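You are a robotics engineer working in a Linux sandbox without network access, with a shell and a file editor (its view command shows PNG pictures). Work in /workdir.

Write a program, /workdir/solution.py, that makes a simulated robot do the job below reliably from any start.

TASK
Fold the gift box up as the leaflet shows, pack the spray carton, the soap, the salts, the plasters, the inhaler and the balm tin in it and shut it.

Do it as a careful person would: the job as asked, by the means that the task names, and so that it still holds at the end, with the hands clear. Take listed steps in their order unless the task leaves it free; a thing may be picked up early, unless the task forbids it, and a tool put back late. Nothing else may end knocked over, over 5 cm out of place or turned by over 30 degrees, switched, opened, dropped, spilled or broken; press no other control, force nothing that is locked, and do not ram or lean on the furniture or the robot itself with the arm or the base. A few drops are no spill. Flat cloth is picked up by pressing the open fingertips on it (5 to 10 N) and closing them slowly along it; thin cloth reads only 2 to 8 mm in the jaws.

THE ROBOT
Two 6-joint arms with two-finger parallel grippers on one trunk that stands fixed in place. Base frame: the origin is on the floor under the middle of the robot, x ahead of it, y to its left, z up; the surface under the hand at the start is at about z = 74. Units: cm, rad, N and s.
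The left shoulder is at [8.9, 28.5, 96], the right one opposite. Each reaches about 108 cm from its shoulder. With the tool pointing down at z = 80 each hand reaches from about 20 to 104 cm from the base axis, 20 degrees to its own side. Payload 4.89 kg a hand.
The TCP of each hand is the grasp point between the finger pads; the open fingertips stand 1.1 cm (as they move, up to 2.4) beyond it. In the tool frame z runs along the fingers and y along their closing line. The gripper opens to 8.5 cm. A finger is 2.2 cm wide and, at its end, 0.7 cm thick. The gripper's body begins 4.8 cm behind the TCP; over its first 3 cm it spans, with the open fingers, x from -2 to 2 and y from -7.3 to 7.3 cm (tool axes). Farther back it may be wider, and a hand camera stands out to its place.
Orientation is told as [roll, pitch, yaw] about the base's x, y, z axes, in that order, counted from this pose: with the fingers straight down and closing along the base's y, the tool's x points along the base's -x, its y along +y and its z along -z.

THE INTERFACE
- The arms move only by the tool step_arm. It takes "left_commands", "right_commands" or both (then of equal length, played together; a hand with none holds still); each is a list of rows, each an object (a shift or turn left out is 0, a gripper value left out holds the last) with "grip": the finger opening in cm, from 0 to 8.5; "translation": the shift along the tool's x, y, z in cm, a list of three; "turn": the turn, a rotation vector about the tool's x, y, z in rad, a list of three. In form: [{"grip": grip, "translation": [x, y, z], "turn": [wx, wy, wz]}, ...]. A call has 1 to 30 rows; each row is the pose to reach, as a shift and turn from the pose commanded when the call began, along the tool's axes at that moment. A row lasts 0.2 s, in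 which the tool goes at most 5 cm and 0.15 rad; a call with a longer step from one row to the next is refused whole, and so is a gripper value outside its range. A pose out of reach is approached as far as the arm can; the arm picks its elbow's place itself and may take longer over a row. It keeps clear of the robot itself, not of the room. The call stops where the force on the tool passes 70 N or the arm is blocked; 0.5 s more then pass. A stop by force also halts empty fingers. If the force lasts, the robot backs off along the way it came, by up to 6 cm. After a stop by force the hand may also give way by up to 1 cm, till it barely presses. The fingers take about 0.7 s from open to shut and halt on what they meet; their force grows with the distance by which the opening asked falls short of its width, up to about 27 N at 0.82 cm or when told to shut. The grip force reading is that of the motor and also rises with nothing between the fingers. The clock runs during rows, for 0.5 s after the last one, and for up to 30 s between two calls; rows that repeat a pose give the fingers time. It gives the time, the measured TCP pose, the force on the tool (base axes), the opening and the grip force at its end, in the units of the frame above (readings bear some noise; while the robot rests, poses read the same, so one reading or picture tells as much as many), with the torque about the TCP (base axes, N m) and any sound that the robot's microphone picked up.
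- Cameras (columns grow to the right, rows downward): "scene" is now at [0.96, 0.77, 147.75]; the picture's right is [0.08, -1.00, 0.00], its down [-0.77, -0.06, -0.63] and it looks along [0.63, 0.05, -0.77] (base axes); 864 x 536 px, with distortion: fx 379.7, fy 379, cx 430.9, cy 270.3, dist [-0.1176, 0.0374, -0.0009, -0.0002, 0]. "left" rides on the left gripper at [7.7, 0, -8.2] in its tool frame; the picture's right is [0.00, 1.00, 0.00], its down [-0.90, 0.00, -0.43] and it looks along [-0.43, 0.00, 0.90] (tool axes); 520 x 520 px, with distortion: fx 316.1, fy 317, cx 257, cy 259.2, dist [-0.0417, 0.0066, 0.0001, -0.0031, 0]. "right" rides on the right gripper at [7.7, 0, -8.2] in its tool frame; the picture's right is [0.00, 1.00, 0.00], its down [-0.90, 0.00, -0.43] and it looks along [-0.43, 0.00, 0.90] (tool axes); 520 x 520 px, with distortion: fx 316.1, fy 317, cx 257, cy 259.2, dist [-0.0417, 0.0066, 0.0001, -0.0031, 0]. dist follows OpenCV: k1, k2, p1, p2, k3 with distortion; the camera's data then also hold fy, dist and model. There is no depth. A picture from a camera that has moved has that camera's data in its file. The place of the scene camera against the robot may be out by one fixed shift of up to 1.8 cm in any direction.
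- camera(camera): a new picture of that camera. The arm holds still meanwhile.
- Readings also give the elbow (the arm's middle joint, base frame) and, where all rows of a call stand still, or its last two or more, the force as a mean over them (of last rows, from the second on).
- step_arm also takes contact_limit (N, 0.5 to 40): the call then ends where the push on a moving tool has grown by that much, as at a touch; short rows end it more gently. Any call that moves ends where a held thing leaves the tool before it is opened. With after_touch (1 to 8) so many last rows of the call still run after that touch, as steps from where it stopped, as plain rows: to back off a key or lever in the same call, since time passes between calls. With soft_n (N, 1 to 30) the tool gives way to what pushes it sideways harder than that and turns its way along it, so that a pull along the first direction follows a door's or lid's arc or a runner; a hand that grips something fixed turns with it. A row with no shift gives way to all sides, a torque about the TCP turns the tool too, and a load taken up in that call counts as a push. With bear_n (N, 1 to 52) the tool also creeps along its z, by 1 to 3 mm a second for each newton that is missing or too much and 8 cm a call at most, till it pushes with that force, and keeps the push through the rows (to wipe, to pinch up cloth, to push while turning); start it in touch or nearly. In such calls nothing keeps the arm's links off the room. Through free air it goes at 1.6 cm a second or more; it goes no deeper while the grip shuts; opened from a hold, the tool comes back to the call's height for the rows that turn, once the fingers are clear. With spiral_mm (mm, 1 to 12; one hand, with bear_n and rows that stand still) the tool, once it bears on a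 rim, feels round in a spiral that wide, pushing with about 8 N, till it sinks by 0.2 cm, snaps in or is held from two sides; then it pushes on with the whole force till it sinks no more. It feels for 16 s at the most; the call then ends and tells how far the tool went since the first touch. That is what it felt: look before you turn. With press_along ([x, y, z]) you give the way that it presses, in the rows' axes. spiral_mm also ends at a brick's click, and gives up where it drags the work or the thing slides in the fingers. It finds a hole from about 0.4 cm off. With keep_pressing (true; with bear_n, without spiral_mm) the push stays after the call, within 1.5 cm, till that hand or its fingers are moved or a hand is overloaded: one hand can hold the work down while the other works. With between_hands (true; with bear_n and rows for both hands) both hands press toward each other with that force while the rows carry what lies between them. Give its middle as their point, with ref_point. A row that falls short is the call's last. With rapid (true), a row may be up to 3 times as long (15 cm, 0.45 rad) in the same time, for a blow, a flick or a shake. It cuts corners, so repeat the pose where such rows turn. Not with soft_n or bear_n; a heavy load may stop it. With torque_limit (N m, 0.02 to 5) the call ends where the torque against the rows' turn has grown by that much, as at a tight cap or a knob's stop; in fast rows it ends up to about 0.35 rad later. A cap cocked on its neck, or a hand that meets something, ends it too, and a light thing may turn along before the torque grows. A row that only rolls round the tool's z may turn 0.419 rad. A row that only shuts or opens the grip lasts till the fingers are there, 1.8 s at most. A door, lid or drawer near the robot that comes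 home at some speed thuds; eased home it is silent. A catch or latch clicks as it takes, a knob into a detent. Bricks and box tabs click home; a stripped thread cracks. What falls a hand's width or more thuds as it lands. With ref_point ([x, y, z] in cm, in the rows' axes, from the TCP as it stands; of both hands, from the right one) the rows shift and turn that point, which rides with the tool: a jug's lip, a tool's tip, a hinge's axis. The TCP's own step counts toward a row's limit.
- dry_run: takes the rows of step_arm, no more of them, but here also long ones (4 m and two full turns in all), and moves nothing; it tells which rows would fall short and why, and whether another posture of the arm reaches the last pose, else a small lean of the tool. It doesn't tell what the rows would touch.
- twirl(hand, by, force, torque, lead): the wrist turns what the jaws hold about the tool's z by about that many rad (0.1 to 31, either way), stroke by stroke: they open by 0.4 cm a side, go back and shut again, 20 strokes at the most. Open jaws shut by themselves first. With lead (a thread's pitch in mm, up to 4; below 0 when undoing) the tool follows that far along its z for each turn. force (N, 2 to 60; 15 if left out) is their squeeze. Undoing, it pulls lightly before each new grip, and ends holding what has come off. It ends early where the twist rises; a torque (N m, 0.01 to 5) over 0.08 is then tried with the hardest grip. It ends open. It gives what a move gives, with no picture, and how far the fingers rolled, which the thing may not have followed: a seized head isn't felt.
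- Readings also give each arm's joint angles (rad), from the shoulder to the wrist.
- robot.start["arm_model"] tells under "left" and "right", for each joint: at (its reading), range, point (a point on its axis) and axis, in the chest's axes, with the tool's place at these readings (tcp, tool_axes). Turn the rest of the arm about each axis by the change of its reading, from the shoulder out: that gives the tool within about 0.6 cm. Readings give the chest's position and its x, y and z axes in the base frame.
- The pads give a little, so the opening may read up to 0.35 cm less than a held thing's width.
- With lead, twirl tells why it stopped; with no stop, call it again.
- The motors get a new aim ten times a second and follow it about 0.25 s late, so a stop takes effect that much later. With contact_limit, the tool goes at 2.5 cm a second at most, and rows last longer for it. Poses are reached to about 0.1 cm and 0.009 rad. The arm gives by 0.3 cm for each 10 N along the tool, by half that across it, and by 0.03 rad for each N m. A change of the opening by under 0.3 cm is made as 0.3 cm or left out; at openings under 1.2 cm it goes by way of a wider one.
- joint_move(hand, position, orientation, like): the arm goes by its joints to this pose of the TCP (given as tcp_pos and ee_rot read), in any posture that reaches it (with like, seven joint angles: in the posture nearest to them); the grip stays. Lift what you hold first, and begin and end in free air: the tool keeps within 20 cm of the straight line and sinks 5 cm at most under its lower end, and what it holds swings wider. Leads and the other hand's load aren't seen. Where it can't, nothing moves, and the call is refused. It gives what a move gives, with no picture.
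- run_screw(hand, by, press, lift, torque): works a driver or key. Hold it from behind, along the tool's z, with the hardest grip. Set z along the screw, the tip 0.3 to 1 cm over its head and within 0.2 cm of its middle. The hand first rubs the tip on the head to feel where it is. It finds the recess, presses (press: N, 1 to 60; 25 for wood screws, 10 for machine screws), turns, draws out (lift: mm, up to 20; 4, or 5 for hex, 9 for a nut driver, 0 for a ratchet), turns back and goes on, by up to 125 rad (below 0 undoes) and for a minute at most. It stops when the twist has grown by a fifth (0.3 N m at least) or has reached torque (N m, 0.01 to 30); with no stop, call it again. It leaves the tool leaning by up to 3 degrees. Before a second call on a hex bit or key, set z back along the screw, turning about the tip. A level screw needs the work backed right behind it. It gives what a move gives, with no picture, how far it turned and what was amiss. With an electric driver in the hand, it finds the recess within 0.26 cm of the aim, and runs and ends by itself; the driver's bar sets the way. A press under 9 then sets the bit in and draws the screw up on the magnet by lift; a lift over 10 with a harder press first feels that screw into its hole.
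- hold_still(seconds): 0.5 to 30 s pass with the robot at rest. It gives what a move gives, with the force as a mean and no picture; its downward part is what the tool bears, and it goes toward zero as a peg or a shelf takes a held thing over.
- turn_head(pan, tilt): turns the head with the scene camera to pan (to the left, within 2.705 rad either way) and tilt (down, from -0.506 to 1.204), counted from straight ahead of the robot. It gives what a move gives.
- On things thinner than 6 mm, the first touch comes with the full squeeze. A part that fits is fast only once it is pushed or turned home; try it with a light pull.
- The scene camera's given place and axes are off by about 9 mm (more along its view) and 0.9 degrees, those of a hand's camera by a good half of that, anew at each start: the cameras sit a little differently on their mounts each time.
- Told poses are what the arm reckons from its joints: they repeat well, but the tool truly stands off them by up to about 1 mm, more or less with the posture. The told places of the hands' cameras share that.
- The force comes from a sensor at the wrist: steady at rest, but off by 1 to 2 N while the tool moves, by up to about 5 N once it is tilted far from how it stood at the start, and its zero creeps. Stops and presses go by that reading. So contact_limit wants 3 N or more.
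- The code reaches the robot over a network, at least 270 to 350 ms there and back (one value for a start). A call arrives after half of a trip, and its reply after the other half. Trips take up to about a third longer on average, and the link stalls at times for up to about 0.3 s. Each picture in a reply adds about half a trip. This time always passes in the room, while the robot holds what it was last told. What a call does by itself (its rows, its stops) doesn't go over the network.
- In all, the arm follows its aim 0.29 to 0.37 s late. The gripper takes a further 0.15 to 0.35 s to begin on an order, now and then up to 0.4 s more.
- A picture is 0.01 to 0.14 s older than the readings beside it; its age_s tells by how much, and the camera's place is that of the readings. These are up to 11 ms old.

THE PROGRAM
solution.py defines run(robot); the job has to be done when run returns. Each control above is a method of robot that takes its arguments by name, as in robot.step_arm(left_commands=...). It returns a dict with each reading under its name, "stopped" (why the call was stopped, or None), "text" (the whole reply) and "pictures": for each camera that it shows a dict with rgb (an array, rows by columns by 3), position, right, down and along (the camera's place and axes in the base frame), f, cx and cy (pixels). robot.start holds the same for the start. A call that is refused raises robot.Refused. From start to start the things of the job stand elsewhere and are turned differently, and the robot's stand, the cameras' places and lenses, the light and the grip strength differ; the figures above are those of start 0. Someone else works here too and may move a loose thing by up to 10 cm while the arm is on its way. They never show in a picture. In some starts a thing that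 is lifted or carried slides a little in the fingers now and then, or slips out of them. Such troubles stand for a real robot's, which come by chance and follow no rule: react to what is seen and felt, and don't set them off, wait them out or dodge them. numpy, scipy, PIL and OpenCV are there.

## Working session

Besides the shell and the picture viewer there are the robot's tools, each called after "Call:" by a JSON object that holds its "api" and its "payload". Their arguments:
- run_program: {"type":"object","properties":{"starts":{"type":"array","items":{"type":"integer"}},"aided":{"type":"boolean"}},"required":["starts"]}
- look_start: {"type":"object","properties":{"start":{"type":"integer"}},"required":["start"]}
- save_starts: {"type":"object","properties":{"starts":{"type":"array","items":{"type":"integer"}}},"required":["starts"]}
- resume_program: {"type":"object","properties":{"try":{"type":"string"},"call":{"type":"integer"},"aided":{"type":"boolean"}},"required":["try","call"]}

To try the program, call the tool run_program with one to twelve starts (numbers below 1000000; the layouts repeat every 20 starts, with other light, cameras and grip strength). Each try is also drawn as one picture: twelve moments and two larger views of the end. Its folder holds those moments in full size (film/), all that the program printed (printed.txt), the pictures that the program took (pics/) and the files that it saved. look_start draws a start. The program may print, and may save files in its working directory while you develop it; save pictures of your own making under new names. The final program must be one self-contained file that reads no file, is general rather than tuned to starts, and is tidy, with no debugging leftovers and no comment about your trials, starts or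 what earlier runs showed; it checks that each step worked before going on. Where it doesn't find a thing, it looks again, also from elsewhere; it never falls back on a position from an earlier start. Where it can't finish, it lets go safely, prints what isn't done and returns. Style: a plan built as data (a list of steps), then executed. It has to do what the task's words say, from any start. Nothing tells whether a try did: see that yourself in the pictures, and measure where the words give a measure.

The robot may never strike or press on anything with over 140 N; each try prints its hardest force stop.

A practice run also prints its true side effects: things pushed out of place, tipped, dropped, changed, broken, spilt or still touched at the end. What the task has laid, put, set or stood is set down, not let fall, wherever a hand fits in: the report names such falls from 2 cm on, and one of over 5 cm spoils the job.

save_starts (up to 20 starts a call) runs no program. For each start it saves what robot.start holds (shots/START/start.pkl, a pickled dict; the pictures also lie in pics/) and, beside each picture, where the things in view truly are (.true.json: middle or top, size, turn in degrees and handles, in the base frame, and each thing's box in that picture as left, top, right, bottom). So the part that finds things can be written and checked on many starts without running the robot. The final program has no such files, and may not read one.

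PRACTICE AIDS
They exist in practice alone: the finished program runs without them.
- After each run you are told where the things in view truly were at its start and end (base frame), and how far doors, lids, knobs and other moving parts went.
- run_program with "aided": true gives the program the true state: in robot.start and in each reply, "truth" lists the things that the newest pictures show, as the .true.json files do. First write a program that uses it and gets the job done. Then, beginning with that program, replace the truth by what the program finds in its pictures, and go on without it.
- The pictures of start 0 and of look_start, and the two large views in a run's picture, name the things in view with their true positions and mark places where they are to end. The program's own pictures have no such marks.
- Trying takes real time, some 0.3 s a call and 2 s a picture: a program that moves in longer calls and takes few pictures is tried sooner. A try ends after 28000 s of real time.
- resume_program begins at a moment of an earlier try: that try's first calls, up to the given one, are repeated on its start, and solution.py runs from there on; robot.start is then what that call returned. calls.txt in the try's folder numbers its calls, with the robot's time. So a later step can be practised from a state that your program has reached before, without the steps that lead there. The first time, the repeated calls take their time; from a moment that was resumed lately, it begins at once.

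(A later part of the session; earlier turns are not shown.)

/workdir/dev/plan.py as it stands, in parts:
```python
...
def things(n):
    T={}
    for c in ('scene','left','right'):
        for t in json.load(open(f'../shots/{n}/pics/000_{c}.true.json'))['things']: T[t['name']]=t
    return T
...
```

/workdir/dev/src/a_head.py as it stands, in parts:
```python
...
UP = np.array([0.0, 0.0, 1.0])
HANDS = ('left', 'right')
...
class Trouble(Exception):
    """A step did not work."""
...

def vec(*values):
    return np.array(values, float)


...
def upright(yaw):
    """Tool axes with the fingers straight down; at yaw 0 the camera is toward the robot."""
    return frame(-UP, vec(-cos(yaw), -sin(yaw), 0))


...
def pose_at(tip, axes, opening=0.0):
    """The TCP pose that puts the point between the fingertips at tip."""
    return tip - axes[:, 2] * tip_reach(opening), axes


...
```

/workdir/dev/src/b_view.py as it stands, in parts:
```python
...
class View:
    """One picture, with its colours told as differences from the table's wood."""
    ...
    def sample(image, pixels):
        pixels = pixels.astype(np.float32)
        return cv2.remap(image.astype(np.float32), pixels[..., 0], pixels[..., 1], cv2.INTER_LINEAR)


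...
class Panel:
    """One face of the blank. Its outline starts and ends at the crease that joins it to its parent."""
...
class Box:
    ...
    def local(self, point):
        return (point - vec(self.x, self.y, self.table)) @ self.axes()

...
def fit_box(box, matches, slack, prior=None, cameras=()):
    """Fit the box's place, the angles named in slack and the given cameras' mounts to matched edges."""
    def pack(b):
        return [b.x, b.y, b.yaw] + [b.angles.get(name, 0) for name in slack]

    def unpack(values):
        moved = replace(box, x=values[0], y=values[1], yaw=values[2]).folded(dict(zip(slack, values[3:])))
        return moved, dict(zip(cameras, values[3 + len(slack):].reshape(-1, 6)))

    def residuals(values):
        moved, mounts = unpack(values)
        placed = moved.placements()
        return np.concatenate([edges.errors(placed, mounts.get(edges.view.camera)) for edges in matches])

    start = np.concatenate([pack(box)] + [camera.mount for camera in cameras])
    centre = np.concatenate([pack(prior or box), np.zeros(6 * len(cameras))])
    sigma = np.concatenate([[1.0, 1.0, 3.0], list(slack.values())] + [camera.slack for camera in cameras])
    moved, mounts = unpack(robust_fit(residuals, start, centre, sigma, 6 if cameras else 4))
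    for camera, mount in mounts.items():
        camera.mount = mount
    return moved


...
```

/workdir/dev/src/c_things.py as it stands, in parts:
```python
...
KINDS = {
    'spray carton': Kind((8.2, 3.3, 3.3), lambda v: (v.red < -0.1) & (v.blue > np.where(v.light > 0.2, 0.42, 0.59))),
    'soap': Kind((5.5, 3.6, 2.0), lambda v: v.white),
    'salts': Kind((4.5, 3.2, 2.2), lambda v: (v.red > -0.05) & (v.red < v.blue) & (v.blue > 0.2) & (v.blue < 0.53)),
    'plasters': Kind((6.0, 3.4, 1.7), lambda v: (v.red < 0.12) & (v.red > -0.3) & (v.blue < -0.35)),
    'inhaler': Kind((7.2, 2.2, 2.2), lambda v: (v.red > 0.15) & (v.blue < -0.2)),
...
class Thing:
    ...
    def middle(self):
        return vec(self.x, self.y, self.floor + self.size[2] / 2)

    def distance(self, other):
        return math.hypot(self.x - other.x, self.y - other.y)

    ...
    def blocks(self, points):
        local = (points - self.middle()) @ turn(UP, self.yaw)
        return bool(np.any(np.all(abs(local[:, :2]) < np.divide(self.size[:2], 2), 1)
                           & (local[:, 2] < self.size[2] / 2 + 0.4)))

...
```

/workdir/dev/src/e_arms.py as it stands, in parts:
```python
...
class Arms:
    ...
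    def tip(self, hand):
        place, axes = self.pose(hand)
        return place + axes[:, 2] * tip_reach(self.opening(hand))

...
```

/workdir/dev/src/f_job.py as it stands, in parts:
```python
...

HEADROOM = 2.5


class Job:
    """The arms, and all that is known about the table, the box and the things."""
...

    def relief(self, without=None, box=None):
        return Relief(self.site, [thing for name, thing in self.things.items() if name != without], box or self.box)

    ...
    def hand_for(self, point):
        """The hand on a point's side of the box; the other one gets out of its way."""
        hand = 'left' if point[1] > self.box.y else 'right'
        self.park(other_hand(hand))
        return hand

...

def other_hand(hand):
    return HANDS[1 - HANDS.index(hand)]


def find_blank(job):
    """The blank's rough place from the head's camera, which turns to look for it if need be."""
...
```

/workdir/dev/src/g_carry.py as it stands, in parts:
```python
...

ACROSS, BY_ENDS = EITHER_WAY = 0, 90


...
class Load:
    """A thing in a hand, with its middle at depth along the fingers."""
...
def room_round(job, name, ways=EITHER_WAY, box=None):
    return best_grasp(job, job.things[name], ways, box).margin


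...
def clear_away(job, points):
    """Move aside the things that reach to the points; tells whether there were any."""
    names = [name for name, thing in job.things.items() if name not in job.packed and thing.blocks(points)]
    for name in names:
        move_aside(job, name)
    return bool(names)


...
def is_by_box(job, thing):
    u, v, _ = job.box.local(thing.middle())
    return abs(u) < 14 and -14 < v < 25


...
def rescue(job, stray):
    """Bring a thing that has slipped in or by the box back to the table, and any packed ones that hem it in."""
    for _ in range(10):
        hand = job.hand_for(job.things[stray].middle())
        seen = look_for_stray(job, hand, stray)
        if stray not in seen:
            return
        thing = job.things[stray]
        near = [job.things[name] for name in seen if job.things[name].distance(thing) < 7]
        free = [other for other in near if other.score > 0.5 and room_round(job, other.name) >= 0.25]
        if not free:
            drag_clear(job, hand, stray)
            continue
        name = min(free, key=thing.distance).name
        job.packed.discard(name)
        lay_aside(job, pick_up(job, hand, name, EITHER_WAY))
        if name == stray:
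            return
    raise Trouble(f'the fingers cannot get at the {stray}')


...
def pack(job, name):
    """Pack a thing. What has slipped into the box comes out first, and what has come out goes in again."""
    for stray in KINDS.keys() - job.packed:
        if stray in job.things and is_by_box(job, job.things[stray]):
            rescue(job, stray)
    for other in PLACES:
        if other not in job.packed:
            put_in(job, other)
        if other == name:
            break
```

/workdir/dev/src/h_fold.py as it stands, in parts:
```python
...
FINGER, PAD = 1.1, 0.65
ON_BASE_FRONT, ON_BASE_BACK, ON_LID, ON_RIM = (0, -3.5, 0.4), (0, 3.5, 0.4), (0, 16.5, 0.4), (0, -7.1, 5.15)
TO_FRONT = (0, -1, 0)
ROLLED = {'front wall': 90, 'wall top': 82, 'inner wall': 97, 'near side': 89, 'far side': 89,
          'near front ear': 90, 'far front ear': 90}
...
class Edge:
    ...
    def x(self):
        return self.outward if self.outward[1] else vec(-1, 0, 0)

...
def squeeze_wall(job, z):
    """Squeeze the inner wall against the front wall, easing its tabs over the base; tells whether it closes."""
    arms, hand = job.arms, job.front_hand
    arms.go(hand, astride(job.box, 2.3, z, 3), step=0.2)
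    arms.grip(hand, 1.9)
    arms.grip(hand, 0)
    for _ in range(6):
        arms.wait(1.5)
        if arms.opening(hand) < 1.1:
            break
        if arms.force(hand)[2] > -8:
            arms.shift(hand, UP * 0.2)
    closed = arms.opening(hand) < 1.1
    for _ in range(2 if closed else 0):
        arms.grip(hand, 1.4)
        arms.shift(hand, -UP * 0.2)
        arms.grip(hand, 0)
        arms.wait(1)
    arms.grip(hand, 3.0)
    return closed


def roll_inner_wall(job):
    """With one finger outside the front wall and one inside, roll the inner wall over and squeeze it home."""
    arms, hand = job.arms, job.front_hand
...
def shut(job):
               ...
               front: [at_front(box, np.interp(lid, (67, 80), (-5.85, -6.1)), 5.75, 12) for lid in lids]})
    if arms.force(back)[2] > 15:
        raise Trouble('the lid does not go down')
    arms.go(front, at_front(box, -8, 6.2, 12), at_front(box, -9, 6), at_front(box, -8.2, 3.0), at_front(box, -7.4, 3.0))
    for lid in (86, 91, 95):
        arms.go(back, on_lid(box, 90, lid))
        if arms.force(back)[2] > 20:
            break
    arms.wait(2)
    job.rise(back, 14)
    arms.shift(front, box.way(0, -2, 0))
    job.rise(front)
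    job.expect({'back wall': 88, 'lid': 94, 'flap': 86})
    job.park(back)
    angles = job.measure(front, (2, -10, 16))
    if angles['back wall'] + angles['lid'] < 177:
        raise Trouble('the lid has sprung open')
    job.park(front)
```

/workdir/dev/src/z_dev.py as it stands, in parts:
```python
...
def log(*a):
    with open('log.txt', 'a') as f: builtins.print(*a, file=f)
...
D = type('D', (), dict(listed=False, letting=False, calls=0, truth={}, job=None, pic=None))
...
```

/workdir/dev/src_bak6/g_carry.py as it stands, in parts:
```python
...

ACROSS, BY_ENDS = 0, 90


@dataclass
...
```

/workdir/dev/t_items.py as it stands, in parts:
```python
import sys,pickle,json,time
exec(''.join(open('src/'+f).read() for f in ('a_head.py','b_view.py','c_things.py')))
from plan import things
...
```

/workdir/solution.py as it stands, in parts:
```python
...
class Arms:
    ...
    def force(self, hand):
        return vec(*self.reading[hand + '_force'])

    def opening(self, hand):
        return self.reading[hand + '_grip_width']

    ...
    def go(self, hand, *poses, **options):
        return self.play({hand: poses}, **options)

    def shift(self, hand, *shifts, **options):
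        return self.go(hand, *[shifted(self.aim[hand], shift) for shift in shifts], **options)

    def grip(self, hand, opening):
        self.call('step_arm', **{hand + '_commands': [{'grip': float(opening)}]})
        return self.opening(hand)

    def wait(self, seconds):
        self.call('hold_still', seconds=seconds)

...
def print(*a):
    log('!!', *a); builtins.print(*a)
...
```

```bash
cd /workdir/dev; cat src/z_dev.py
```

```text
# ---- dev hooks
import pickle, base64, zlib, time, builtins
RESUME = None
STOP_AFTER = None
TRUE_LIFT = False
DROPS = {}
#@CONFIG
np.set_printoptions(suppress=True, precision=2, linewidth=200)
def log(*a):
    with open('log.txt', 'a') as f: builtins.print(*a, file=f)
def print(*a):
    log('!!', *a); builtins.print(*a)
D = type('D', (), dict(listed=False, letting=False, calls=0, truth={}, job=None, pic=None))
_call = Arms.call
def call(self, control, **arguments):
    reply = _call(self, control, **arguments)
    D.calls += 1
    if control == 'camera':
        D.truth = {t['name']: t for t in reply.get('truth', [])}; D.pic = D.calls
        with open('looks.pkl', 'ab') as f:
            pickle.dump(dict(call=D.calls, camera=arguments['camera'], truth=D.truth, state=dump(D.job, False), pose={h: self.pose(h) for h in HANDS}, w={h: self.opening(h) for h in HANDS}), f)
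    if control == 'dry_run' and ('short' in reply['text'] or TRUE_LIFT): log('   dry', reply['text'][:110])
    if reply.get('stopped') and 'contact_limit' not in arguments: log('   stop', D.calls, reply['stopped'][:90])
    for l in reply['text'].splitlines():
        if l.startswith('heard'): log('  ', D.calls, l)
    return reply
Arms.call = call
_play = Arms.play
def play(self, ways, *a, **k):
    r = _play(self, ways, *a, **k)
    for h in ways:
        (p, A), (q, B) = self.pose(h), self.aim[h]; d = np.linalg.norm(p - q); w = np.degrees(np.linalg.norm(Rotation.from_matrix(A.T @ B).as_rotvec()))
        if (d > 1.2 or w > 4) and not D.letting or 'out of reach' in self.reading['text']: log('   off', D.calls, h, '%.1f cm %.1f deg' % (d, w), self.force(h), (p - q), [l[:300] for l in self.reading['text'].splitlines() if not re.match('t:|left_|right_|chest|head', l)], vec(*self.reading[h + '_joint angles']))
    return r
Arms.play = play
_let_up = Job.let_up
def let_up(self, hand):
    D.letting = True
    try: _let_up(self, hand)
    finally: D.letting = False
Job.let_up = let_up
_recover = recover
def recover(job):
    D.letting = True
    try: _recover(job)
    finally: D.letting = False
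_seat = Load.offset
def offset(self, view, place, axes):
    r = _seat(self, view, place, axes); t = D.truth.get(self.thing.name)
    log('   seat', D.pic, self.thing.name[:5], '%.2f' % r, *(((vec(*t['centre']) - place) @ axes - (0, 0, self.depth), 'tilt', t.get('tilt')) if t else ())); return r
Load.offset = offset
_carry = carry
def carry(job, load, point, yaw):
    if load.thing.name in DROPS and np.linalg.norm(job.box.local(point)[:2]) < 9:
        u, v, tw = DROPS.pop(load.thing.name); point = job.box.point((u, v, 7))
        _carry(job, load, point, yaw + tw); job.arms.grip(load.hand, min(8.5, load.grasp.width + 0.8)); job.arms.wait(1); log('   DROP', D.calls, job.box.local(job.arms.tip(load.hand)))
        raise Slipped('dropped for a test')
    _carry(job, load, point, yaw)
_into = look_for_stray
def look_for_stray(job, hand, stray):
    t0 = time.process_time(); seen = _into(job, hand, stray)
    log('   into', D.pic, '%.1fs' % (time.process_time() - t0), *['\n      %s %s y%.0f h%.1f s%.2f room %.2f' % (n[:5], job.box.local(t.middle()), wrap(t.yaw - job.box.yaw, 180), t.size[2], t.score, room_round(job, n)) + (' true %s y%.0f t%s' % (job.box.local(vec(*D.truth[n]['centre'])), wrap(D.truth[n].get('yaw', 0) - job.box.yaw, 180), D.truth[n].get('tilt')) if n in D.truth else '') for n, t in job.things.items() if n in seen and (n == stray or n in D.truth and np.linalg.norm(t.middle() - D.truth[n]['centre']) > 0.35)], 'unseen', (job.packed | {stray}) - seen)
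    return seen
_drag = drag_clear
def drag_clear(job, hand, name):
    rise = job.rise
    def spy(h, *a): log('   drag', D.calls, h, job.box.local(job.arms.tip(h)), job.arms.force(h) @ job.box.axes()); rise(h, *a)
    job.rise = spy
    try: _drag(job, hand, name)
    finally: del job.rise
_is_in = Thing.is_in
def is_in(self, view):
    r = _is_in(self, view); t = D.truth.get(self.name); px = view.project(self.top())[None]
    log('   placed', D.pic, self.name[:5], r, '%.2f %.2f' % tuple(view.sample(m, px).mean() for m in (KINDS[self.name].colour(view) | view.glare, view.card)), *(((vec(*t['centre']) - self.middle()) @ D.job.box.axes(), 'tilt', t.get('tilt')) if t else ())); return r
Thing.is_in = is_in
_lift = lift_edge
def lift_edge(job, hand, edge):
    go, F = job.arms.go, []
    def spy(*a, **k):
        r = go(*a, **k); f = job.arms.force(hand) @ job.box.axes(); p = job.box.local(job.arms.tip(hand))
        F.append('%.0f/%.0f@%.2f,%.2f' % (f @ edge.outward, f[2], (p - vec(*edge.hinge, 0)) @ edge.outward - FINGER, p[2]))
        if TRUE_LIFT and len(F) > 5: job.arms.call('camera', camera=hand); F[-1] += '(%s)' % ' '.join('%.0f' % true_box(job).angles.get(n, np.nan) for n in (SPRUNG if edge.name in SPRUNG else [edge.name]))
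        return r
    job.arms.go = spy
    try: _lift(job, hand, edge); F.pop()
    finally:
        del job.arms.go; log('   lift', F[1].split(',')[1] if len(F) > 1 else '', *F[4:])
_squeeze = squeeze_wall
def squeeze_wall(job, z):
    def st():
        if TRUE_LIFT:
            job.arms.call('camera', camera=job.front_hand); log('   wall', *['%.0f' % true_box(job).angles.get(n, np.nan) for n in SPRUNG], job.arms.force(job.front_hand) @ job.box.axes())
    wait, W = job.arms.wait, []
    def spy(s): wait(s); W.append('%.2f/%.0f' % (job.arms.opening(job.front_hand), job.arms.force(job.front_hand)[2]))
    job.arms.wait = spy
    try: st(); r = _squeeze(job, z); st()
    finally: del job.arms.wait; log('   squeeze', z, *W)
    return r
def true_box(job):
    T = D.truth
    if 'gift box' not in T: return None
    c = T['gift box']['centre']; y = []; angles = {}
    for n, t in T.items():
        if n[9:] in ('front wall', 'wall top', 'inner wall', 'back wall', 'lid', 'lid flap'): y.append(math.degrees(math.atan(t['axis'][1] / t['axis'][0])))
        if n[9:] in ('left side', 'right side'): y.append(math.degrees(math.atan(-t['axis'][0] / t['axis'][1])))
        if 'now' in t:
            far = 'left' if job.box.lid_side < 0 else 'right'
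            m = n[9:].replace('lid flap', 'flap').replace('lid wing', 'wing').replace(far, 'far').replace(other_hand(far), 'near')
            angles[m] = t['now']
    return Box(c[0], c[1], np.mean(y) if y else wrap(T['gift box']['yaw'], 180), job.box.lid_side, 74.0, angles)
def short(n): return ''.join(w[0] for w in n.split()) if ' ' in n else n
def box_error(job):
    t = true_box(job)
    if t is None: return 'no truth'
    e = t.local(vec(job.box.x, job.box.y, 74))
    off = ' '.join('%s %.0f/%.0f' % (short(n), job.box.angles.get(n, 0), a) for n, a in t.angles.items() if abs(a - job.box.angles.get(n, 0)) > 3.5)
    return 'err %.2f %.2f %.1f %s' % (e[0], e[1], job.box.yaw - t.yaw, off)
_follow = Job.follow_box
def follow(self, view):
    ok = _follow(self, view); e = Edges(self.box, view, 0.2)
    log('   pic', D.pic, 'ok' if ok else 'LOST', e.found, e.missing, box_error(self), *['| %s=%.0f' % (short(n), self.box.angles[n]) for n in self.unsure])
    t = true_box(self)
    if t and len(self.packed) == 6 and not D.listed:
        D.listed = True
        log('   in box', *['%s %s %.0f t%s' % (n[:4], t.local(vec(*D.truth[n]['centre'])), wrap(D.truth[n].get('yaw', 0) - t.yaw, 90), D.truth[n].get('tilt')) for n in KINDS if n in D.truth])
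    return ok
Job.follow_box = follow
def dump(job, full=True):
    s = dict(box=job.box and vars(job.box).copy(), cameras={k: (c.mount.copy(), c.wood.copy()) for k, c in job.cameras.items()},
             things={k: vars(t).copy() for k, t in job.things.items()}, packed=set(job.packed), seen=set(job.seen), holds=dict(job.holds), unsure=job.unsure, calls=D.calls, clicks=job.arms.clicks)
    if full and job.site:
        s['site'] = {k: (v.astype(np.float16) if k == 'behind_edge' else v) for k, v in vars(job.site).items() if k != 'grid'}
        s['aim'] = dict(job.arms.aim)
    return s
def restore(job, s):
    job.box = Box(**s['box']); job.things = {k: Thing(**t) for k, t in s['things'].items()}; job.packed = s['packed']; job.holds = s['holds']; job.seen = s.get('seen', set()); job.unsure = s.get('unsure', ())
    for k, (m, w) in s['cameras'].items(): job.cameras[k].mount, job.cameras[k].wood = m, w
    if 'site' in s:
        job.site = Site.__new__(Site); vars(job.site).update(s['site']); job.site.grid = Grid((15, -90), (115, 90), 0.35, job.site.table)
        job.site.behind_edge = job.site.behind_edge.astype(float); job.arms.aim = s['aim']
    D.calls = s['calls']; job.arms.clicks = s['clicks']
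_init = Job.__init__
def init(self, robot):
    _init(self, robot); D.job = self
    if RESUME: restore(self, pickle.loads(zlib.decompress(base64.b64decode(RESUME[1]))))
Job.__init__ = init
_attempt = attempt
def attempt(job, step):
    k = PLAN.index(step)
    if RESUME and k < RESUME[0] or STOP_AFTER is not None and k > STOP_AFTER: return True
    with open('state%02d.z' % k, 'wb') as f: f.write(zlib.compress(pickle.dumps(dump(job))))
    log('%d %s: call %d t %.0f' % (k, step.title, D.calls, job.arms.reading['t']))
    ok = _attempt(job, step)
    if k == 0 and ok:
        log('   table %.2f' % job.box.table, box_error(job), *[c.mount for c in job.cameras.values()], sorted(set(KINDS) - set(job.things)))
    with open('state%02d.z' % (k + 1), 'wb') as f: f.write(zlib.compress(pickle.dumps(dump(job))))
    return ok
```

```bash
cd /workdir/dev; python3 - <<'E'
import re
def sub(f, a, b):
    p='src/'+f; s=open(p).read(); assert s.count(a)==1,(f,a,s.count(a)); open(p,'w').write(s.replace(a,b))
# constants up
sub('h_fold.py', """ON_BASE_FRONT, ON_BASE_BACK, ON_LID, ON_RIM = (0, -3.5, 0.4), (0, 3.5, 0.4), (0, 16.5, 0.4), (0, -7.1, 5.15)
TO_FRONT = (0, -1, 0)
""", "")
sub('f_job.py', "HEADROOM = 2.5\n", """HEADROOM = 2.5
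ON_BASE_FRONT, ON_BASE_BACK, ON_LID, ON_RIM = (0, -3.5, 0.4), (0, 3.5, 0.4), (0, 16.5, 0.4), (0, -7.1, 5.15)
TO_FRONT = (0, -1, 0)
""")
sub('f_job.py', """def other_hand(hand):
    return HANDS[1 - HANDS.index(hand)]


""", "")
sub('a_head.py', """def vec(*values):""", """def other_hand(hand):
    return HANDS[1 - HANDS.index(hand)]


def vec(*values):""")
sub('g_carry.py', "ACROSS, BY_ENDS = EITHER_WAY = 0, 90\n", "ACROSS, BY_ENDS = 0, 90\nEITHER_WAY = (ACROSS, BY_ENDS)\n")
sub('b_view.py', "    def pack(b):", "    def unknowns(b):")
sub('b_view.py', "[pack(box)]", "[unknowns(box)]")
sub('b_view.py', "[pack(prior or box),", "[unknowns(prior or box),")
sub('h_fold.py', """        arms.grip(hand, 0)
        arms.go(hand, *map(at, np.linspace(first, 88, 19)[1:]))
        arms.wait(5)
        arms.go(hand, *map(at, np.linspace(88, 38, 9)[1:]))
        arms.grip(hand, 3)
""", """        arms.grip(hand, 0)
        try:
            arms.go(hand, *map(at, np.linspace(first, 88, 19)[1:]))
            arms.wait(5)
            arms.go(hand, *map(at, np.linspace(88, 38, 9)[1:]))
        finally:
            arms.grip(hand, 3)
""")
sub('h_fold.py', """    arms.grip(hand, 0)
    for _ in range(6):
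        arms.wait(1.5)
        if arms.opening(hand) < 1.1:
            break
        if arms.force(hand)[2] > -8:
            arms.shift(hand, UP * 0.2)
    closed = arms.opening(hand) < 1.1
    for _ in range(2 if closed else 0):
        arms.grip(hand, 1.4)
        arms.shift(hand, -UP * 0.2)
        arms.grip(hand, 0)
        arms.wait(1)
    arms.grip(hand, 3.0)
    return closed
""", """    arms.grip(hand, 0)
    try:
        for _ in range(6):
            arms.wait(1.5)
            if arms.opening(hand) < 1.1:
                break
            if arms.force(hand)[2] > -8:
                arms.shift(hand, UP * 0.2)
        if arms.opening(hand) >= 1.1:
            return False
        for _ in range(2):
            arms.grip(hand, 1.4)
            arms.shift(hand, -UP * 0.2)
            arms.grip(hand, 0)
            arms.wait(1)
        return True
    finally:
        arms.grip(hand, 3.0)
""")
E
./mk real; awk 'length>120{print FILENAME": "FNR": "$0}' src/[a-y]*.py; python3 -m pyflakes ../solution.py 2>&1 | head; python3 - <<'E'
import ast,re
s=open('/workdir/solution.py').read(); t=ast.parse(s)
names=[n.name for n in ast.walk(t) if isinstance(n,(ast.FunctionDef,ast.ClassDef))]
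names+=[x.id for n in t.body if isinstance(n,ast.Assign) for tt in n.targets for x in ast.walk(tt) if isinstance(x,ast.Name)]
names+=[n.attr for n in ast.walk(t) if isinstance(n,ast.Attribute) and isinstance(n.ctx,ast.Store)]
print([n for n in set(names) if len(re.findall(r'\b'+n+r'\b',s))<2])
for f in ast.walk(t):
    if isinstance(f,ast.FunctionDef):
        st={x.id for x in ast.walk(f) if isinstance(x,ast.Name) and isinstance(x.ctx,ast.Store)}|{a.arg for a in f.args.args}
        ld={x.id for x in ast.walk(f) if isinstance(x,ast.Name) and isinstance(x.ctx,ast.Load)}
        if st-ld-{'_','self'}: print(f.name,st-ld)
E
```

```text
src/b_view.py: 158:         panels[side] = Panel('base', (s, 0), [(s * 9.65, -6.84), (s * 14.44, -6.84), (s * 14.44, 6.84), (s * 9.65, 6.84)],
src/b_view.py: 269:         red, blue, light = (self.view.sample(image, spots) for image in (self.view.red, self.view.blue, self.view.light))
src/g_carry.py: 230:         near = [other for other in job.things.values() if other.name not in job.packed and 0 < other.distance(thing) < 10]
src/g_carry.py: 309:     pose = max((pose_at(top, upright(job.box.yaw + yaw)) for yaw in (0, -30 * job.box.lid_side, -75 * job.box.lid_side)),
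src/h_fold.py: 7: OPEN_BOX = {**ROLLED, 'near back ear': 88, 'far back ear': 88, 'near wing': 93, 'far wing': 93, 'flap': 52, 'back wall': 38}
python3.13: No module named pyflakes
[]
```

```bash
cd /workdir/dev; python3 - <<'E'
def sub(f, a, b):
    p='src/'+f; s=open(p).read(); assert s.count(a)==1,(f,a,s.count(a)); open(p,'w').write(s.replace(a,b))
sub('b_view.py', """        panels[side] = Panel('base', (s, 0), [(s * 9.65, -6.84), (s * 14.44, -6.84), (s * 14.44, 6.84), (s * 9.65, 6.84)],
                             (0, 2))
""", """        outline = [(9.65, -6.84), (14.44, -6.84), (14.44, 6.84), (9.65, 6.84)]
        panels[side] = Panel('base', (s, 0), [(s * u, v) for u, v in outline], (0, 2))
""")
sub('b_view.py', """        red, blue, light = (self.view.sample(image, spots) for image in (self.view.red, self.view.blue, self.view.light))
""", """        red, blue, light = (View.sample(image, spots) for image in (self.view.red, self.view.blue, self.view.light))
""")
sub('g_carry.py', """        near = [other for other in job.things.values() if other.name not in job.packed and 0 < other.distance(thing) < 10]
""", """        near = [other for other in job.loose_things() if 0 < other.distance(thing) < 10]
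""")
sub('g_carry.py', """    names = [name for name, thing in job.things.items() if name not in job.packed and thing.blocks(points)]
""", """    names = [thing.name for thing in job.loose_things() if thing.blocks(points)]
""")
sub('g_carry.py', """    for stray in KINDS.keys() - job.packed:
        if stray in job.things and is_by_box(job, job.things[stray]):
            rescue(job, stray)
""", """    for stray in job.loose_things():
        if is_by_box(job, stray):
            rescue(job, stray.name)
""")
sub('f_job.py', """    def relief(self, without=None, box=None):""", """    def loose_things(self):
        return [thing for name, thing in self.things.items() if name not in self.packed]

    def relief(self, without=None, box=None):""")
sub('g_carry.py', """    pose = max((pose_at(top, upright(job.box.yaw + yaw)) for yaw in (0, -30 * job.box.lid_side, -75 * job.box.lid_side)),
""", """    pose = max((pose_at(top, upright(job.box.yaw - job.box.lid_side * yaw)) for yaw in (0, 30, 75)),
""")
sub('h_fold.py', """OPEN_BOX = {**ROLLED, 'near back ear': 88, 'far back ear': 88, 'near wing': 93, 'far wing': 93, 'flap': 52, 'back wall': 38}
""", """OPEN_BOX = {**ROLLED, 'near back ear': 88, 'far back ear': 88, 'near wing': 93, 'far wing': 93, 'flap': 52,
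            'back wall': 38}
""")
sub('g_carry.py', """    for _ in range(10):
        hand = job.hand_for(job.things[stray].middle())""", """    for least_room in (0.25,) * 3 + (0.0,) * 7:
        hand = job.hand_for(job.things[stray].middle())""")
sub('g_carry.py', "room_round(job, other.name) >= 0.25]", "room_round(job, other.name) >= least_room]")
sub('z_dev.py', "DROPS = {}\n", "DROPS = {}\nFAIL_SHUT = 0\n")
sub('z_dev.py', "_seat = Load.offset\n", """_at_front = at_front
def at_front(box, v, z, lean=30):
    global FAIL_SHUT
    if FAIL_SHUT == 1 and (v, z) == (-8, 6.2) or FAIL_SHUT == 2 and (v, z) == (-9.5, 3.0):
        FAIL_SHUT = 0; raise Trouble('stopped for a test')
    return _at_front(box, v, z, lean)
_seat = Load.offset
""")
p='mk'; s=open(p).read(); s=s.replace("    if 'lift' in o","    if 'failshut' in o: c+='FAIL_SHUT = %s\\n'%o['failshut']\n    if 'lift' in o"); open(p,'w').write(s)
E
awk 'length>120{print FILENAME": "FNR": "$0}' src/[a-y]*.py; ./mk dev from=063_start13:24 failshut=1
```

```text
063_start13 call 375
```

Call:
{"api": "resume_program", "payload": {"try": "063_start13", "call": 375, "aided": true}}

```text
start 13: the program ran to its end; ended at 1039 s after 52 calls; force stops 0; side effects: none; picture: runs/070_start13/film.png
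truly, at the start (base frame, cm): gift box middle [59.9, -2.7, 74.1], turned 15.0 degrees; spray carton middle [73.8, 37.6, 75.6], turned 119.0 degrees; gift box inside top [59.9, -2.6, 74.3], turned 15.0 degrees; soap middle [85.3, 33.6, 75.0], turned 48.0 degrees; salts middle [61.2, -31.4, 75.1], turned -95.0 degrees; plasters middle [81.9, -28.3, 74.8], turned 45.0 degrees; inhaler middle [49.6, -31.0, 75.1], turned -116.0 degrees; balm tin middle [61.2, 32.1, 74.9], turned -145.0 degrees; gift box inner wall middle [63.9, -17.2, 74.1], turned to 0.0 degrees (shut 90.0, open 0.0); gift box wall top middle [63.2, -14.6, 74.1], turned to -0.0 degrees (shut 90.0, open 0.0); gift box left front ear middle [50.9, -15.3, 74.1], turned to -0.0 degrees (shut 90.0, open 0.0); gift box front wall middle [62.5, -12.0, 74.1], turned to -0.0 degrees (shut 90.0, open 0.0); gift box right lid wing middle [65.5, 18.4, 74.1], turned to 0.0 degrees (shut 90.0, open 0.0); gift box lid flap middle [52.7, 23.5, 74.1], turned to 0.0 degrees (shut 90.0, open 0.0); gift box lid middle [55.0, 15.2, 74.1], turned to 0.0 degrees (shut 90.0, open 0.0); gift box right back ear middle [69.0, 9.6, 74.1], turned to 0.0 degrees (shut 90.0, open 0.0)
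truly, at the end (base frame, cm): gift box middle [60.5, -2.6, 74.1], turned 14.0 degrees; spray carton middle [70.6, 30.2, 75.6], turned 134.0 degrees; gift box inside top [60.5, -2.4, 74.3], turned 14.0 degrees; soap middle [59.6, -3.3, 75.3], turned 14.0 degrees; salts middle [64.1, 1.6, 75.4], turned -75.0 degrees; plasters middle [65.8, -2.8, 75.1], turned 15.0 degrees; yellow sample bottle middle [50.6, -50.0, 77.5], turned -105.0 degrees; purple sample bottle middle [61.6, -49.0, 77.5], turned -78.0 degrees; red sample bottle middle [55.6, -57.0, 77.5], turned -87.0 degrees; green sample bottle middle [67.6, -58.0, 77.5], turned -96.0 degrees; gift box wall top middle [62.2, -9.2, 79.0], turned to 80.6 degrees (shut 90.0, open 0.0); gift box back wall middle [58.7, 4.5, 76.6], turned to 87.6 degrees (shut 90.0, open 0.0); blue sample bottle middle [49.6, -64.0, 77.5], turned -69.0 degrees; gift box right back ear middle [65.6, 5.8, 76.6], turned to 89.7 degrees (shut 90.0, open 0.0); gift box front wall middle [62.3, -9.5, 76.6], turned to 89.5 degrees (shut 90.0, open 0.0); gift box inner wall middle [62.1, -8.8, 76.7], turned to 98.4 degrees (shut 90.0, open 0.0)
truly, parts that move: gift box inner wall turns from 90 (shut) to 0 (open) degrees: 0 at the start, 0 to 98.5 on the way, 98.4 at the end; gift box wall top turns from 90 (shut) to 0 (open) degrees: -0 at the start, -0 to 80.6 on the way, 80.6 at the end; gift box left front ear turns from 90 (shut) to 0 (open) degrees: -0 at the start, -0 to 89.6 on the way, 89.6 at the end; gift box front wall turns from 90 (shut) to 0 (open) degrees: -0 at the start, -0 to 89.8 on the way, 89.5 at the end; gift box right lid wing turns from 90 (shut) to 0 (open) degrees: 0 at the start, 0 to 100.4 on the way, 99.8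 at the end; gift box lid flap turns from 90 (shut) to 0 (open) degrees: 0 at the start, 0 to 101.2 on the way, 84.5 at the end; gift box lid turns from 90 (shut) to 0 (open) degrees: 0 at the start, 0 to 95.2 on the way, 95.2 at the end; gift box right back ear turns from 90 (shut) to 0 (open) degrees: 0 at the start, 0 to 89.7 on the way, 89.7 at the end
shut the lid: the left hand does not reach its goal
shut the lid: stopped for a test
```

```bash
cd /workdir/dev; cut -c1-200 ../runs/070_start13/log.txt;  ./mk dev from=063_start13:24 failshut=2
```

```text
24 shut the lid: call 375 t 905
   off 376 left 0.0 cm 0.0 deg [-0.2 -0.4 -1. ] [0. 0. 0.] ['left hand out of reach, approached as far as the arm can: row 12 (row 12: joint 3 at its end (1 is at the shoulder); short by 1.1 cm and 0.
!! shut the lid: the left hand does not reach its goal
   pic 384 ok 98 5 err -0.08 -0.10 -0.0 wt 86/80
   in box spra [17.89 29.36  1.6 ] 30 t0 soap [-1.14 -0.43  1.3 ] -0 t0 salt [4.41 3.1  1.4 ] 1 t0 plas [ 4.99 -1.49  1.1 ] -0 t0 inha [-2.58 -3.98  1.4 ] -0 t0 balm [-6.24 -0.56  1.2 ] 36 t0
!! shut the lid: stopped for a test
   pic 403 ok 139 14 err 0.06 0.14 -0.0 flap 53/92 wt 90/81 lid 107/84 fw 86/90 | bw=87 | lid=107
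   pic 426 ok 156 5 err -0.03 0.10 -0.1 wt 91/81 flap 73/84 lid 88/95 | bw=89 | lid=88 | flap=73
063_start13 call 375
```

```bash
cd /workdir/runs/063_start13; grep -n "call \|in box\|placed" log.txt | tail -12 | cut -c1-220; wc -l calls.txt; sed -n 352,380p calls.txt | cut -c1-100; ls -la ../063_start13* -d; ls ../ | grep ^063
```

```text
66:19 pack the balm tin: call 293 t 720
70:   placed 309 balm  True 0.93 0.03 [-0.   -0.01  0.02] tilt 0
71:20 pack the inhaler: call 309 t 755
75:   placed 326 inhal True 0.93 0.02 [-0.09  0.06  0.02] tilt 0
76:21 pack the plasters: call 326 t 794
80:   placed 342 plast True 0.99 0.00 [-0.    0.01 -0.03] tilt 0
81:22 pack the salts: call 342 t 830
85:   placed 358 salts True 0.92 0.02 [-0.05 -0.12  0.02] tilt 0
86:23 pack the spray carton: call 358 t 865
90:   placed 375 spray True 0.94 0.03 [-0.11 -0.02 -0.03] tilt 0
91:24 shut the lid: call 375 t 907
93:   in box spra [-1.96  3.6   1.9 ] 1 t0 soap [-1.05 -0.45  1.3 ] -0 t0 salt [4.48 2.97 1.4 ] 1 t0 plas [ 5.08 -1.52  1.1 ] -0 t0 inha [-2.48 -4.01  1.4 ] 1 t0 balm [-6.14 -0.59  1.2 ] 36 t0
402 calls.txt
352 853.6 s step_arm
353 854.0 s camera
354 855.7 s step_arm
355 860.7 s step_arm
356 862.3 s step_arm
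357 864.7 s step_arm
358 865.0 s camera
359 871.3 s step_arm
360 875.3 s step_arm
361 875.6 s camera
362 879.9 s step_arm
363 880.2 s camera
364 882.5 s step_arm
365 884.7 s step_arm
366 887.1 s step_arm
367 887.4 s camera
368 889.2 s step_arm
369 895.7 s step_arm
370 896.0 s camera
371 897.8 s step_arm
372 902.7 s step_arm
373 904.3 s step_arm
374 906.7 s step_arm
375 907.0 s camera
376 911.5 s step_arm
377 915.0 s step_arm
378 915.4 s camera
379 921.0 s step_arm
380 923.0 s step_arm
drwxr-xr-x 4 agent agent 4096 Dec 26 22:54 ../063_start13
063_start13
063_start14
063_start15
063_start17
063_start18
063_start19
```

View /workdir/runs/070_start13/film.png

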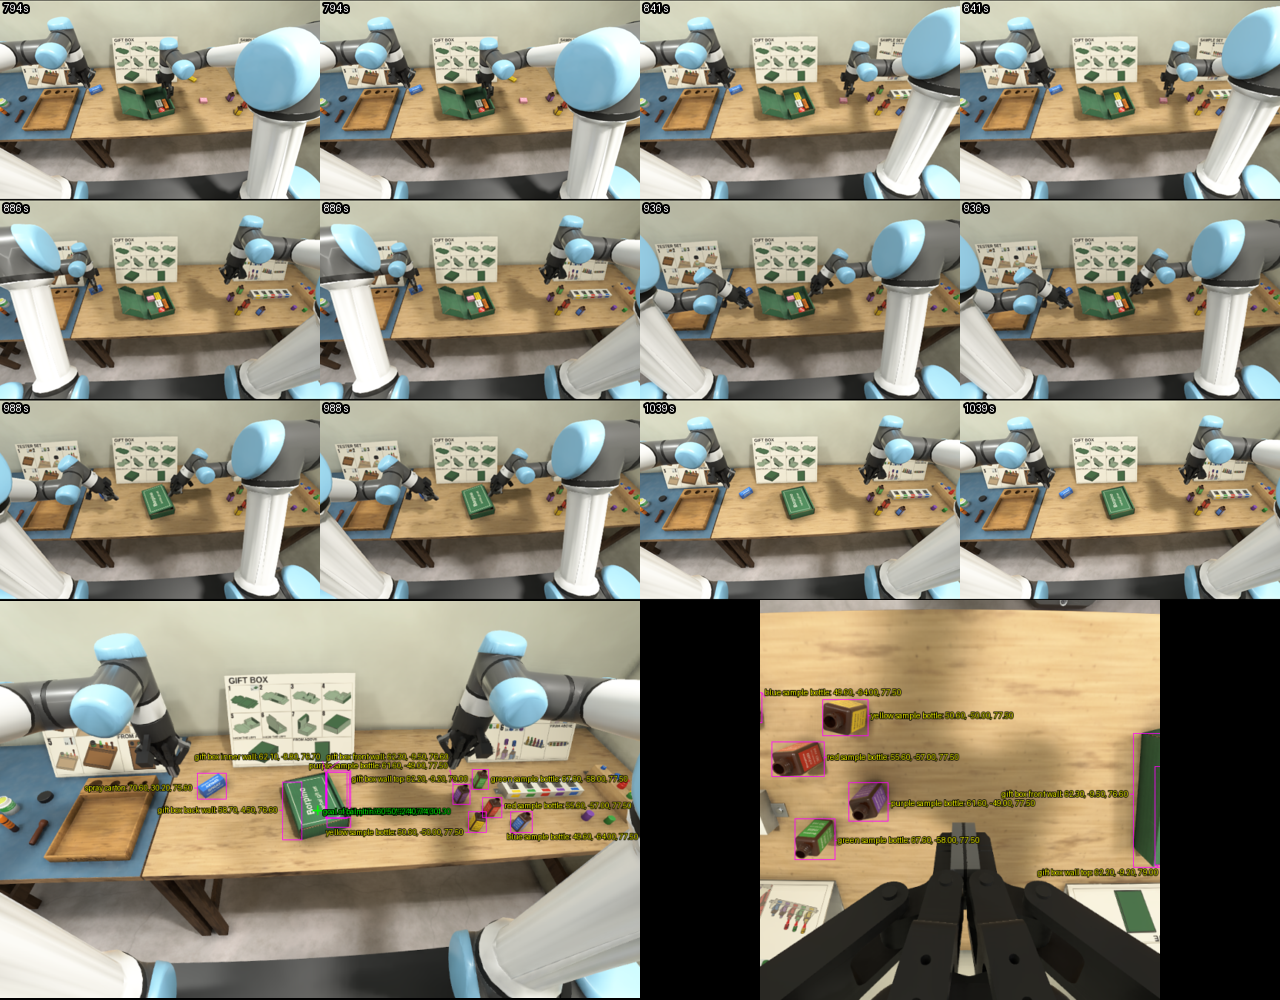

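```bash
cd /workdir/runs; grep "off 376" 070_start13/log.txt | cut -c1-600; head -5 070_start13/calls.txt; sed -n 366,378p 070_start13/calls.txt; for d in 05[5-9]_* 06[0-3]_*; do grep "bw=.*lid=.*flap=" $d/log.txt | tail -1 | sed 's/.*err//' | cut -c1-120; done
```

```text
   off 376 left 0.0 cm 0.0 deg [-0.2 -0.4 -1. ] [0. 0. 0.] ['left hand out of reach, approached as far as the arm can: row 12 (row 12: joint 3 at its end (1 is at the shoulder); short by 1.1 cm and 0.0 rad)', "left joints allow a turn about the tool's z of: [1.745, -4.189]"] [-0.21  1.17  0.    0.03  1.19  1.57 -1.17]
1 0.2 s camera
2 3.1 s step_arm
3 3.5 s camera
4 4.2 s camera
5 8.5 s step_arm
366 888.0 s step_arm
367 888.3 s camera
368 890.1 s step_arm
369 893.0 s step_arm
370 893.4 s camera
371 895.1 s step_arm
372 900.3 s step_arm
373 901.9 s step_arm
374 904.3 s step_arm
375 904.6 s camera
376 909.0 s step_arm
377 910.3 s hold_still
378 911.5 s step_arm
 0.05 -0.03 0.1 wt 87/81 lid 90/94 | bw=89 | lid=90 | flap=86
 0.24 0.21 -0.4 wt 86/82 flap 72/84 lid 90/95 | bw=89 | lid=90 | flap=72
 0.16 0.07 -0.1 wt 87/82 flap 73/84 lid 89/95 | bw=89 | lid=89 | flap=73
 0.23 0.16 0.2 wt 87/81 flap 72/84 lid 90/95 | bw=89 | lid=90 | flap=72
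 0.25 0.22 0.1 wt 90/81 flap 72/84 lid 91/95 nfe 85/90 | bw=89 | lid=91 | flap=72
 0.09 0.11 0.0 wt 86/81 flap 72/84 lid 91/95 | bw=89 | lid=91 | flap=72
 0.31 0.25 -0.3 wt 89/82 flap 72/84 lid 91/95 | bw=89 | lid=91 | flap=72
 0.04 0.36 0.2 wt 86/81 flap 72/84 lid 92/95 | bw=88 | lid=92 | flap=72
 0.31 -0.01 0.0 wt 86/81 lid 91/95 | bw=89 | lid=91 | flap=86
 0.24 0.22 -0.0 wt 86/82 lid 91/95 | bw=89 | lid=91 | flap=86
 0.07 0.19 -0.1 wt 86/81 flap 72/84 lid 91/95 | bw=89 | lid=91 | flap=72
```

```bash
cd /workdir/dev; python3 - <<'E'
def sub(f, a, b):
    p='src/'+f; s=open(p).read(); assert s.count(a)==1,(f,a,s.count(a)); open(p,'w').write(s.replace(a,b))
sub('z_dev.py', "_seat = Load.offset\n", """_on_lid = on_lid
def on_lid(box, wall, lid):
    if lid in (56, 86, 91, 95): D.lidf = getattr(D, 'lidf', []) + ['%.0f@%.1f' % (D.job.arms.force(D.job.lid_hand)[2], box.local(D.job.arms.tip(D.job.lid_hand))[2])]
    return _on_lid(box, wall, lid)
_rise = Job.rise
def rise(self, hand, height=12.0):
    if height == 14: log('   lidforce', *D.lidf, '%.0f@%.1f' % (self.arms.force(hand)[2], self.box.local(self.arms.tip(hand))[2])); D.lidf = []
    _rise(self, hand, height)
Job.rise = rise
_seat = Load.offset
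""")
E
./mk dev from=063_start13:24 failshut=2
```

```text
063_start13 call 375
```

Call:
{"api": "resume_program", "payload": {"try": "063_start13", "call": 375, "aided": true}}

```text
start 13: the program ran to its end; ended at 1097 s after 78 calls; force stops 0; side effects: none; picture: runs/071_start13/film.png
truly, at the start (base frame, cm): gift box middle [59.9, -2.7, 74.1], turned 15.0 degrees; spray carton middle [73.8, 37.6, 75.6], turned 119.0 degrees; gift box inside top [59.9, -2.6, 74.3], turned 15.0 degrees; soap middle [85.3, 33.6, 75.0], turned 48.0 degrees; salts middle [61.2, -31.4, 75.1], turned -95.0 degrees; plasters middle [81.9, -28.3, 74.8], turned 45.0 degrees; inhaler middle [49.6, -31.0, 75.1], turned -116.0 degrees; balm tin middle [61.2, 32.1, 74.9], turned -145.0 degrees; gift box inner wall middle [63.9, -17.2, 74.1], turned to 0.0 degrees (shut 90.0, open 0.0); gift box wall top middle [63.2, -14.6, 74.1], turned to -0.0 degrees (shut 90.0, open 0.0); gift box left front ear middle [50.9, -15.3, 74.1], turned to -0.0 degrees (shut 90.0, open 0.0); gift box front wall middle [62.5, -12.0, 74.1], turned to -0.0 degrees (shut 90.0, open 0.0); gift box right lid wing middle [65.5, 18.4, 74.1], turned to 0.0 degrees (shut 90.0, open 0.0); gift box lid flap middle [52.7, 23.5, 74.1], turned to 0.0 degrees (shut 90.0, open 0.0); gift box lid middle [55.0, 15.2, 74.1], turned to 0.0 degrees (shut 90.0, open 0.0); gift box right back ear middle [69.0, 9.6, 74.1], turned to 0.0 degrees (shut 90.0, open 0.0)
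truly, at the end (base frame, cm): gift box middle [60.7, -2.8, 74.1], turned 14.0 degrees; spray carton middle [70.6, 30.2, 75.6], turned 134.0 degrees; gift box inside top [60.6, -2.6, 74.3], turned 14.0 degrees; soap middle [59.7, -3.5, 75.3], turned 14.0 degrees; salts middle [64.2, 1.4, 75.4], turned -75.0 degrees; plasters middle [65.9, -3.0, 75.1], turned 15.0 degrees; yellow sample bottle middle [50.6, -50.0, 77.5], turned -105.0 degrees; purple sample bottle middle [61.6, -49.0, 77.5], turned -78.0 degrees; red sample bottle middle [55.6, -57.0, 77.5], turned -87.0 degrees; green sample bottle middle [67.6, -58.0, 77.5], turned -96.0 degrees; gift box wall top middle [62.4, -9.4, 79.0], turned to 80.8 degrees (shut 90.0, open 0.0); gift box back wall middle [58.8, 4.2, 76.6], turned to 87.6 degrees (shut 90.0, open 0.0); blue sample bottle middle [49.6, -64.0, 77.5], turned -69.0 degrees; gift box right back ear middle [65.7, 5.6, 76.6], turned to 89.4 degrees (shut 90.0, open 0.0); gift box front wall middle [62.5, -9.7, 76.6], turned to 89.5 degrees (shut 90.0, open 0.0); gift box inner wall middle [62.3, -9.0, 76.7], turned to 98.2 degrees (shut 90.0, open 0.0)
truly, parts that move: gift box inner wall turns from 90 (shut) to 0 (open) degrees: 0 at the start, 0 to 98.5 on the way, 98.2 at the end; gift box wall top turns from 90 (shut) to 0 (open) degrees: -0 at the start, -0 to 80.8 on the way, 80.8 at the end; gift box left front ear turns from 90 (shut) to 0 (open) degrees: -0 at the start, -0 to 90.3 on the way, 89.6 at the end; gift box front wall turns from 90 (shut) to 0 (open) degrees: -0 at the start, -0 to 90.1 on the way, 89.5 at the end; gift box right lid wing turns from 90 (shut) to 0 (open) degrees: 0 at the start, 0 to 100.4 on the way, 99.8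 at the end; gift box lid flap turns from 90 (shut) to 0 (open) degrees: 0 at the start, 0 to 100 on the way, 84.4 at the end; gift box lid turns from 90 (shut) to 0 (open) degrees: 0 at the start, 0 to 95.2 on the way, 95.2 at the end; gift box right back ear turns from 90 (shut) to 0 (open) degrees: 0 at the start, 0 to 89.4 on the way, 89.4 at the end
shut the lid: the left hand does not reach its goal
shut the lid: stopped for a test
shut the lid: the lid has sprung open
```

```bash
cd /workdir/dev; cut -c1-160 ../runs/071_start13/log.txt
```

```text
24 shut the lid: call 375 t 905
   off 376 left 0.0 cm 0.0 deg [-0.2 -0.4 -1. ] [0. 0. 0.] ['left hand out of reach, approached as far as the arm can: row 12 (row 12: joint 3 at its end (1 is 
!! shut the lid: the left hand does not reach its goal
   pic 384 ok 98 3 err -0.08 -0.11 -0.0 wt 86/80
   in box spra [17.89 29.36  1.6 ] 30 t0 soap [-1.14 -0.43  1.3 ] -0 t0 salt [4.41 3.1  1.4 ] 1 t0 plas [ 4.99 -1.49  1.1 ] -0 t0 inha [-2.58 -3.98  1.4 ] -0 t0
!! shut the lid: stopped for a test
   pic 400 ok 99 9 err -0.11 -0.04 0.1 wt 86/81 | bw=14 | lid=54
   lidforce 2@10.7 2@10.9 3@7.3 2@6.4 3@5.5 7@5.2
   pic 423 ok 136 12 err -0.12 0.04 -0.0 wt 86/81 flap 69/84 lid 91/95 | bw=85 | lid=91 | flap=69
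!! shut the lid: the lid has sprung open
   pic 429 ok 129 6 err -0.09 -0.13 -0.1 wt 86/81 lid 90/95 flap 74/84
   lidforce 2@10.9 1@7.3 2@6.3 1@5.5 7@5.2
   pic 452 ok 155 7 err -0.23 0.08 -0.1 wt 86/81 flap 73/84 lid 89/95 | bw=88 | lid=89 | flap=73
```

```bash
cd /workdir/dev; python3 - <<'E'
def sub(f, a, b):
    p='src/'+f; s=open(p).read(); assert s.count(a)==1,(f,a,s.count(a)); open(p,'w').write(s.replace(a,b))
sub('h_fold.py', """    arms.wait(2)
    job.rise(back, 14)
""", """    arms.wait(2)
    if box.local(arms.tip(back))[2] > 5.9:
        raise Trouble('the lid does not go down all the way')
    job.rise(back, 14)
""")
sub('h_fold.py', "angles['lid'] < 177:", "angles['lid'] < 170:")
s=open('sm').read().replace("elif l.startswith('   squeeze')","elif l.startswith('   lidforce'): ang.append(l.split()[-1])\n        elif l.startswith('   squeeze')"); open('sm','w').write(s)
E
./mk dev
```

```text
(no output)
```

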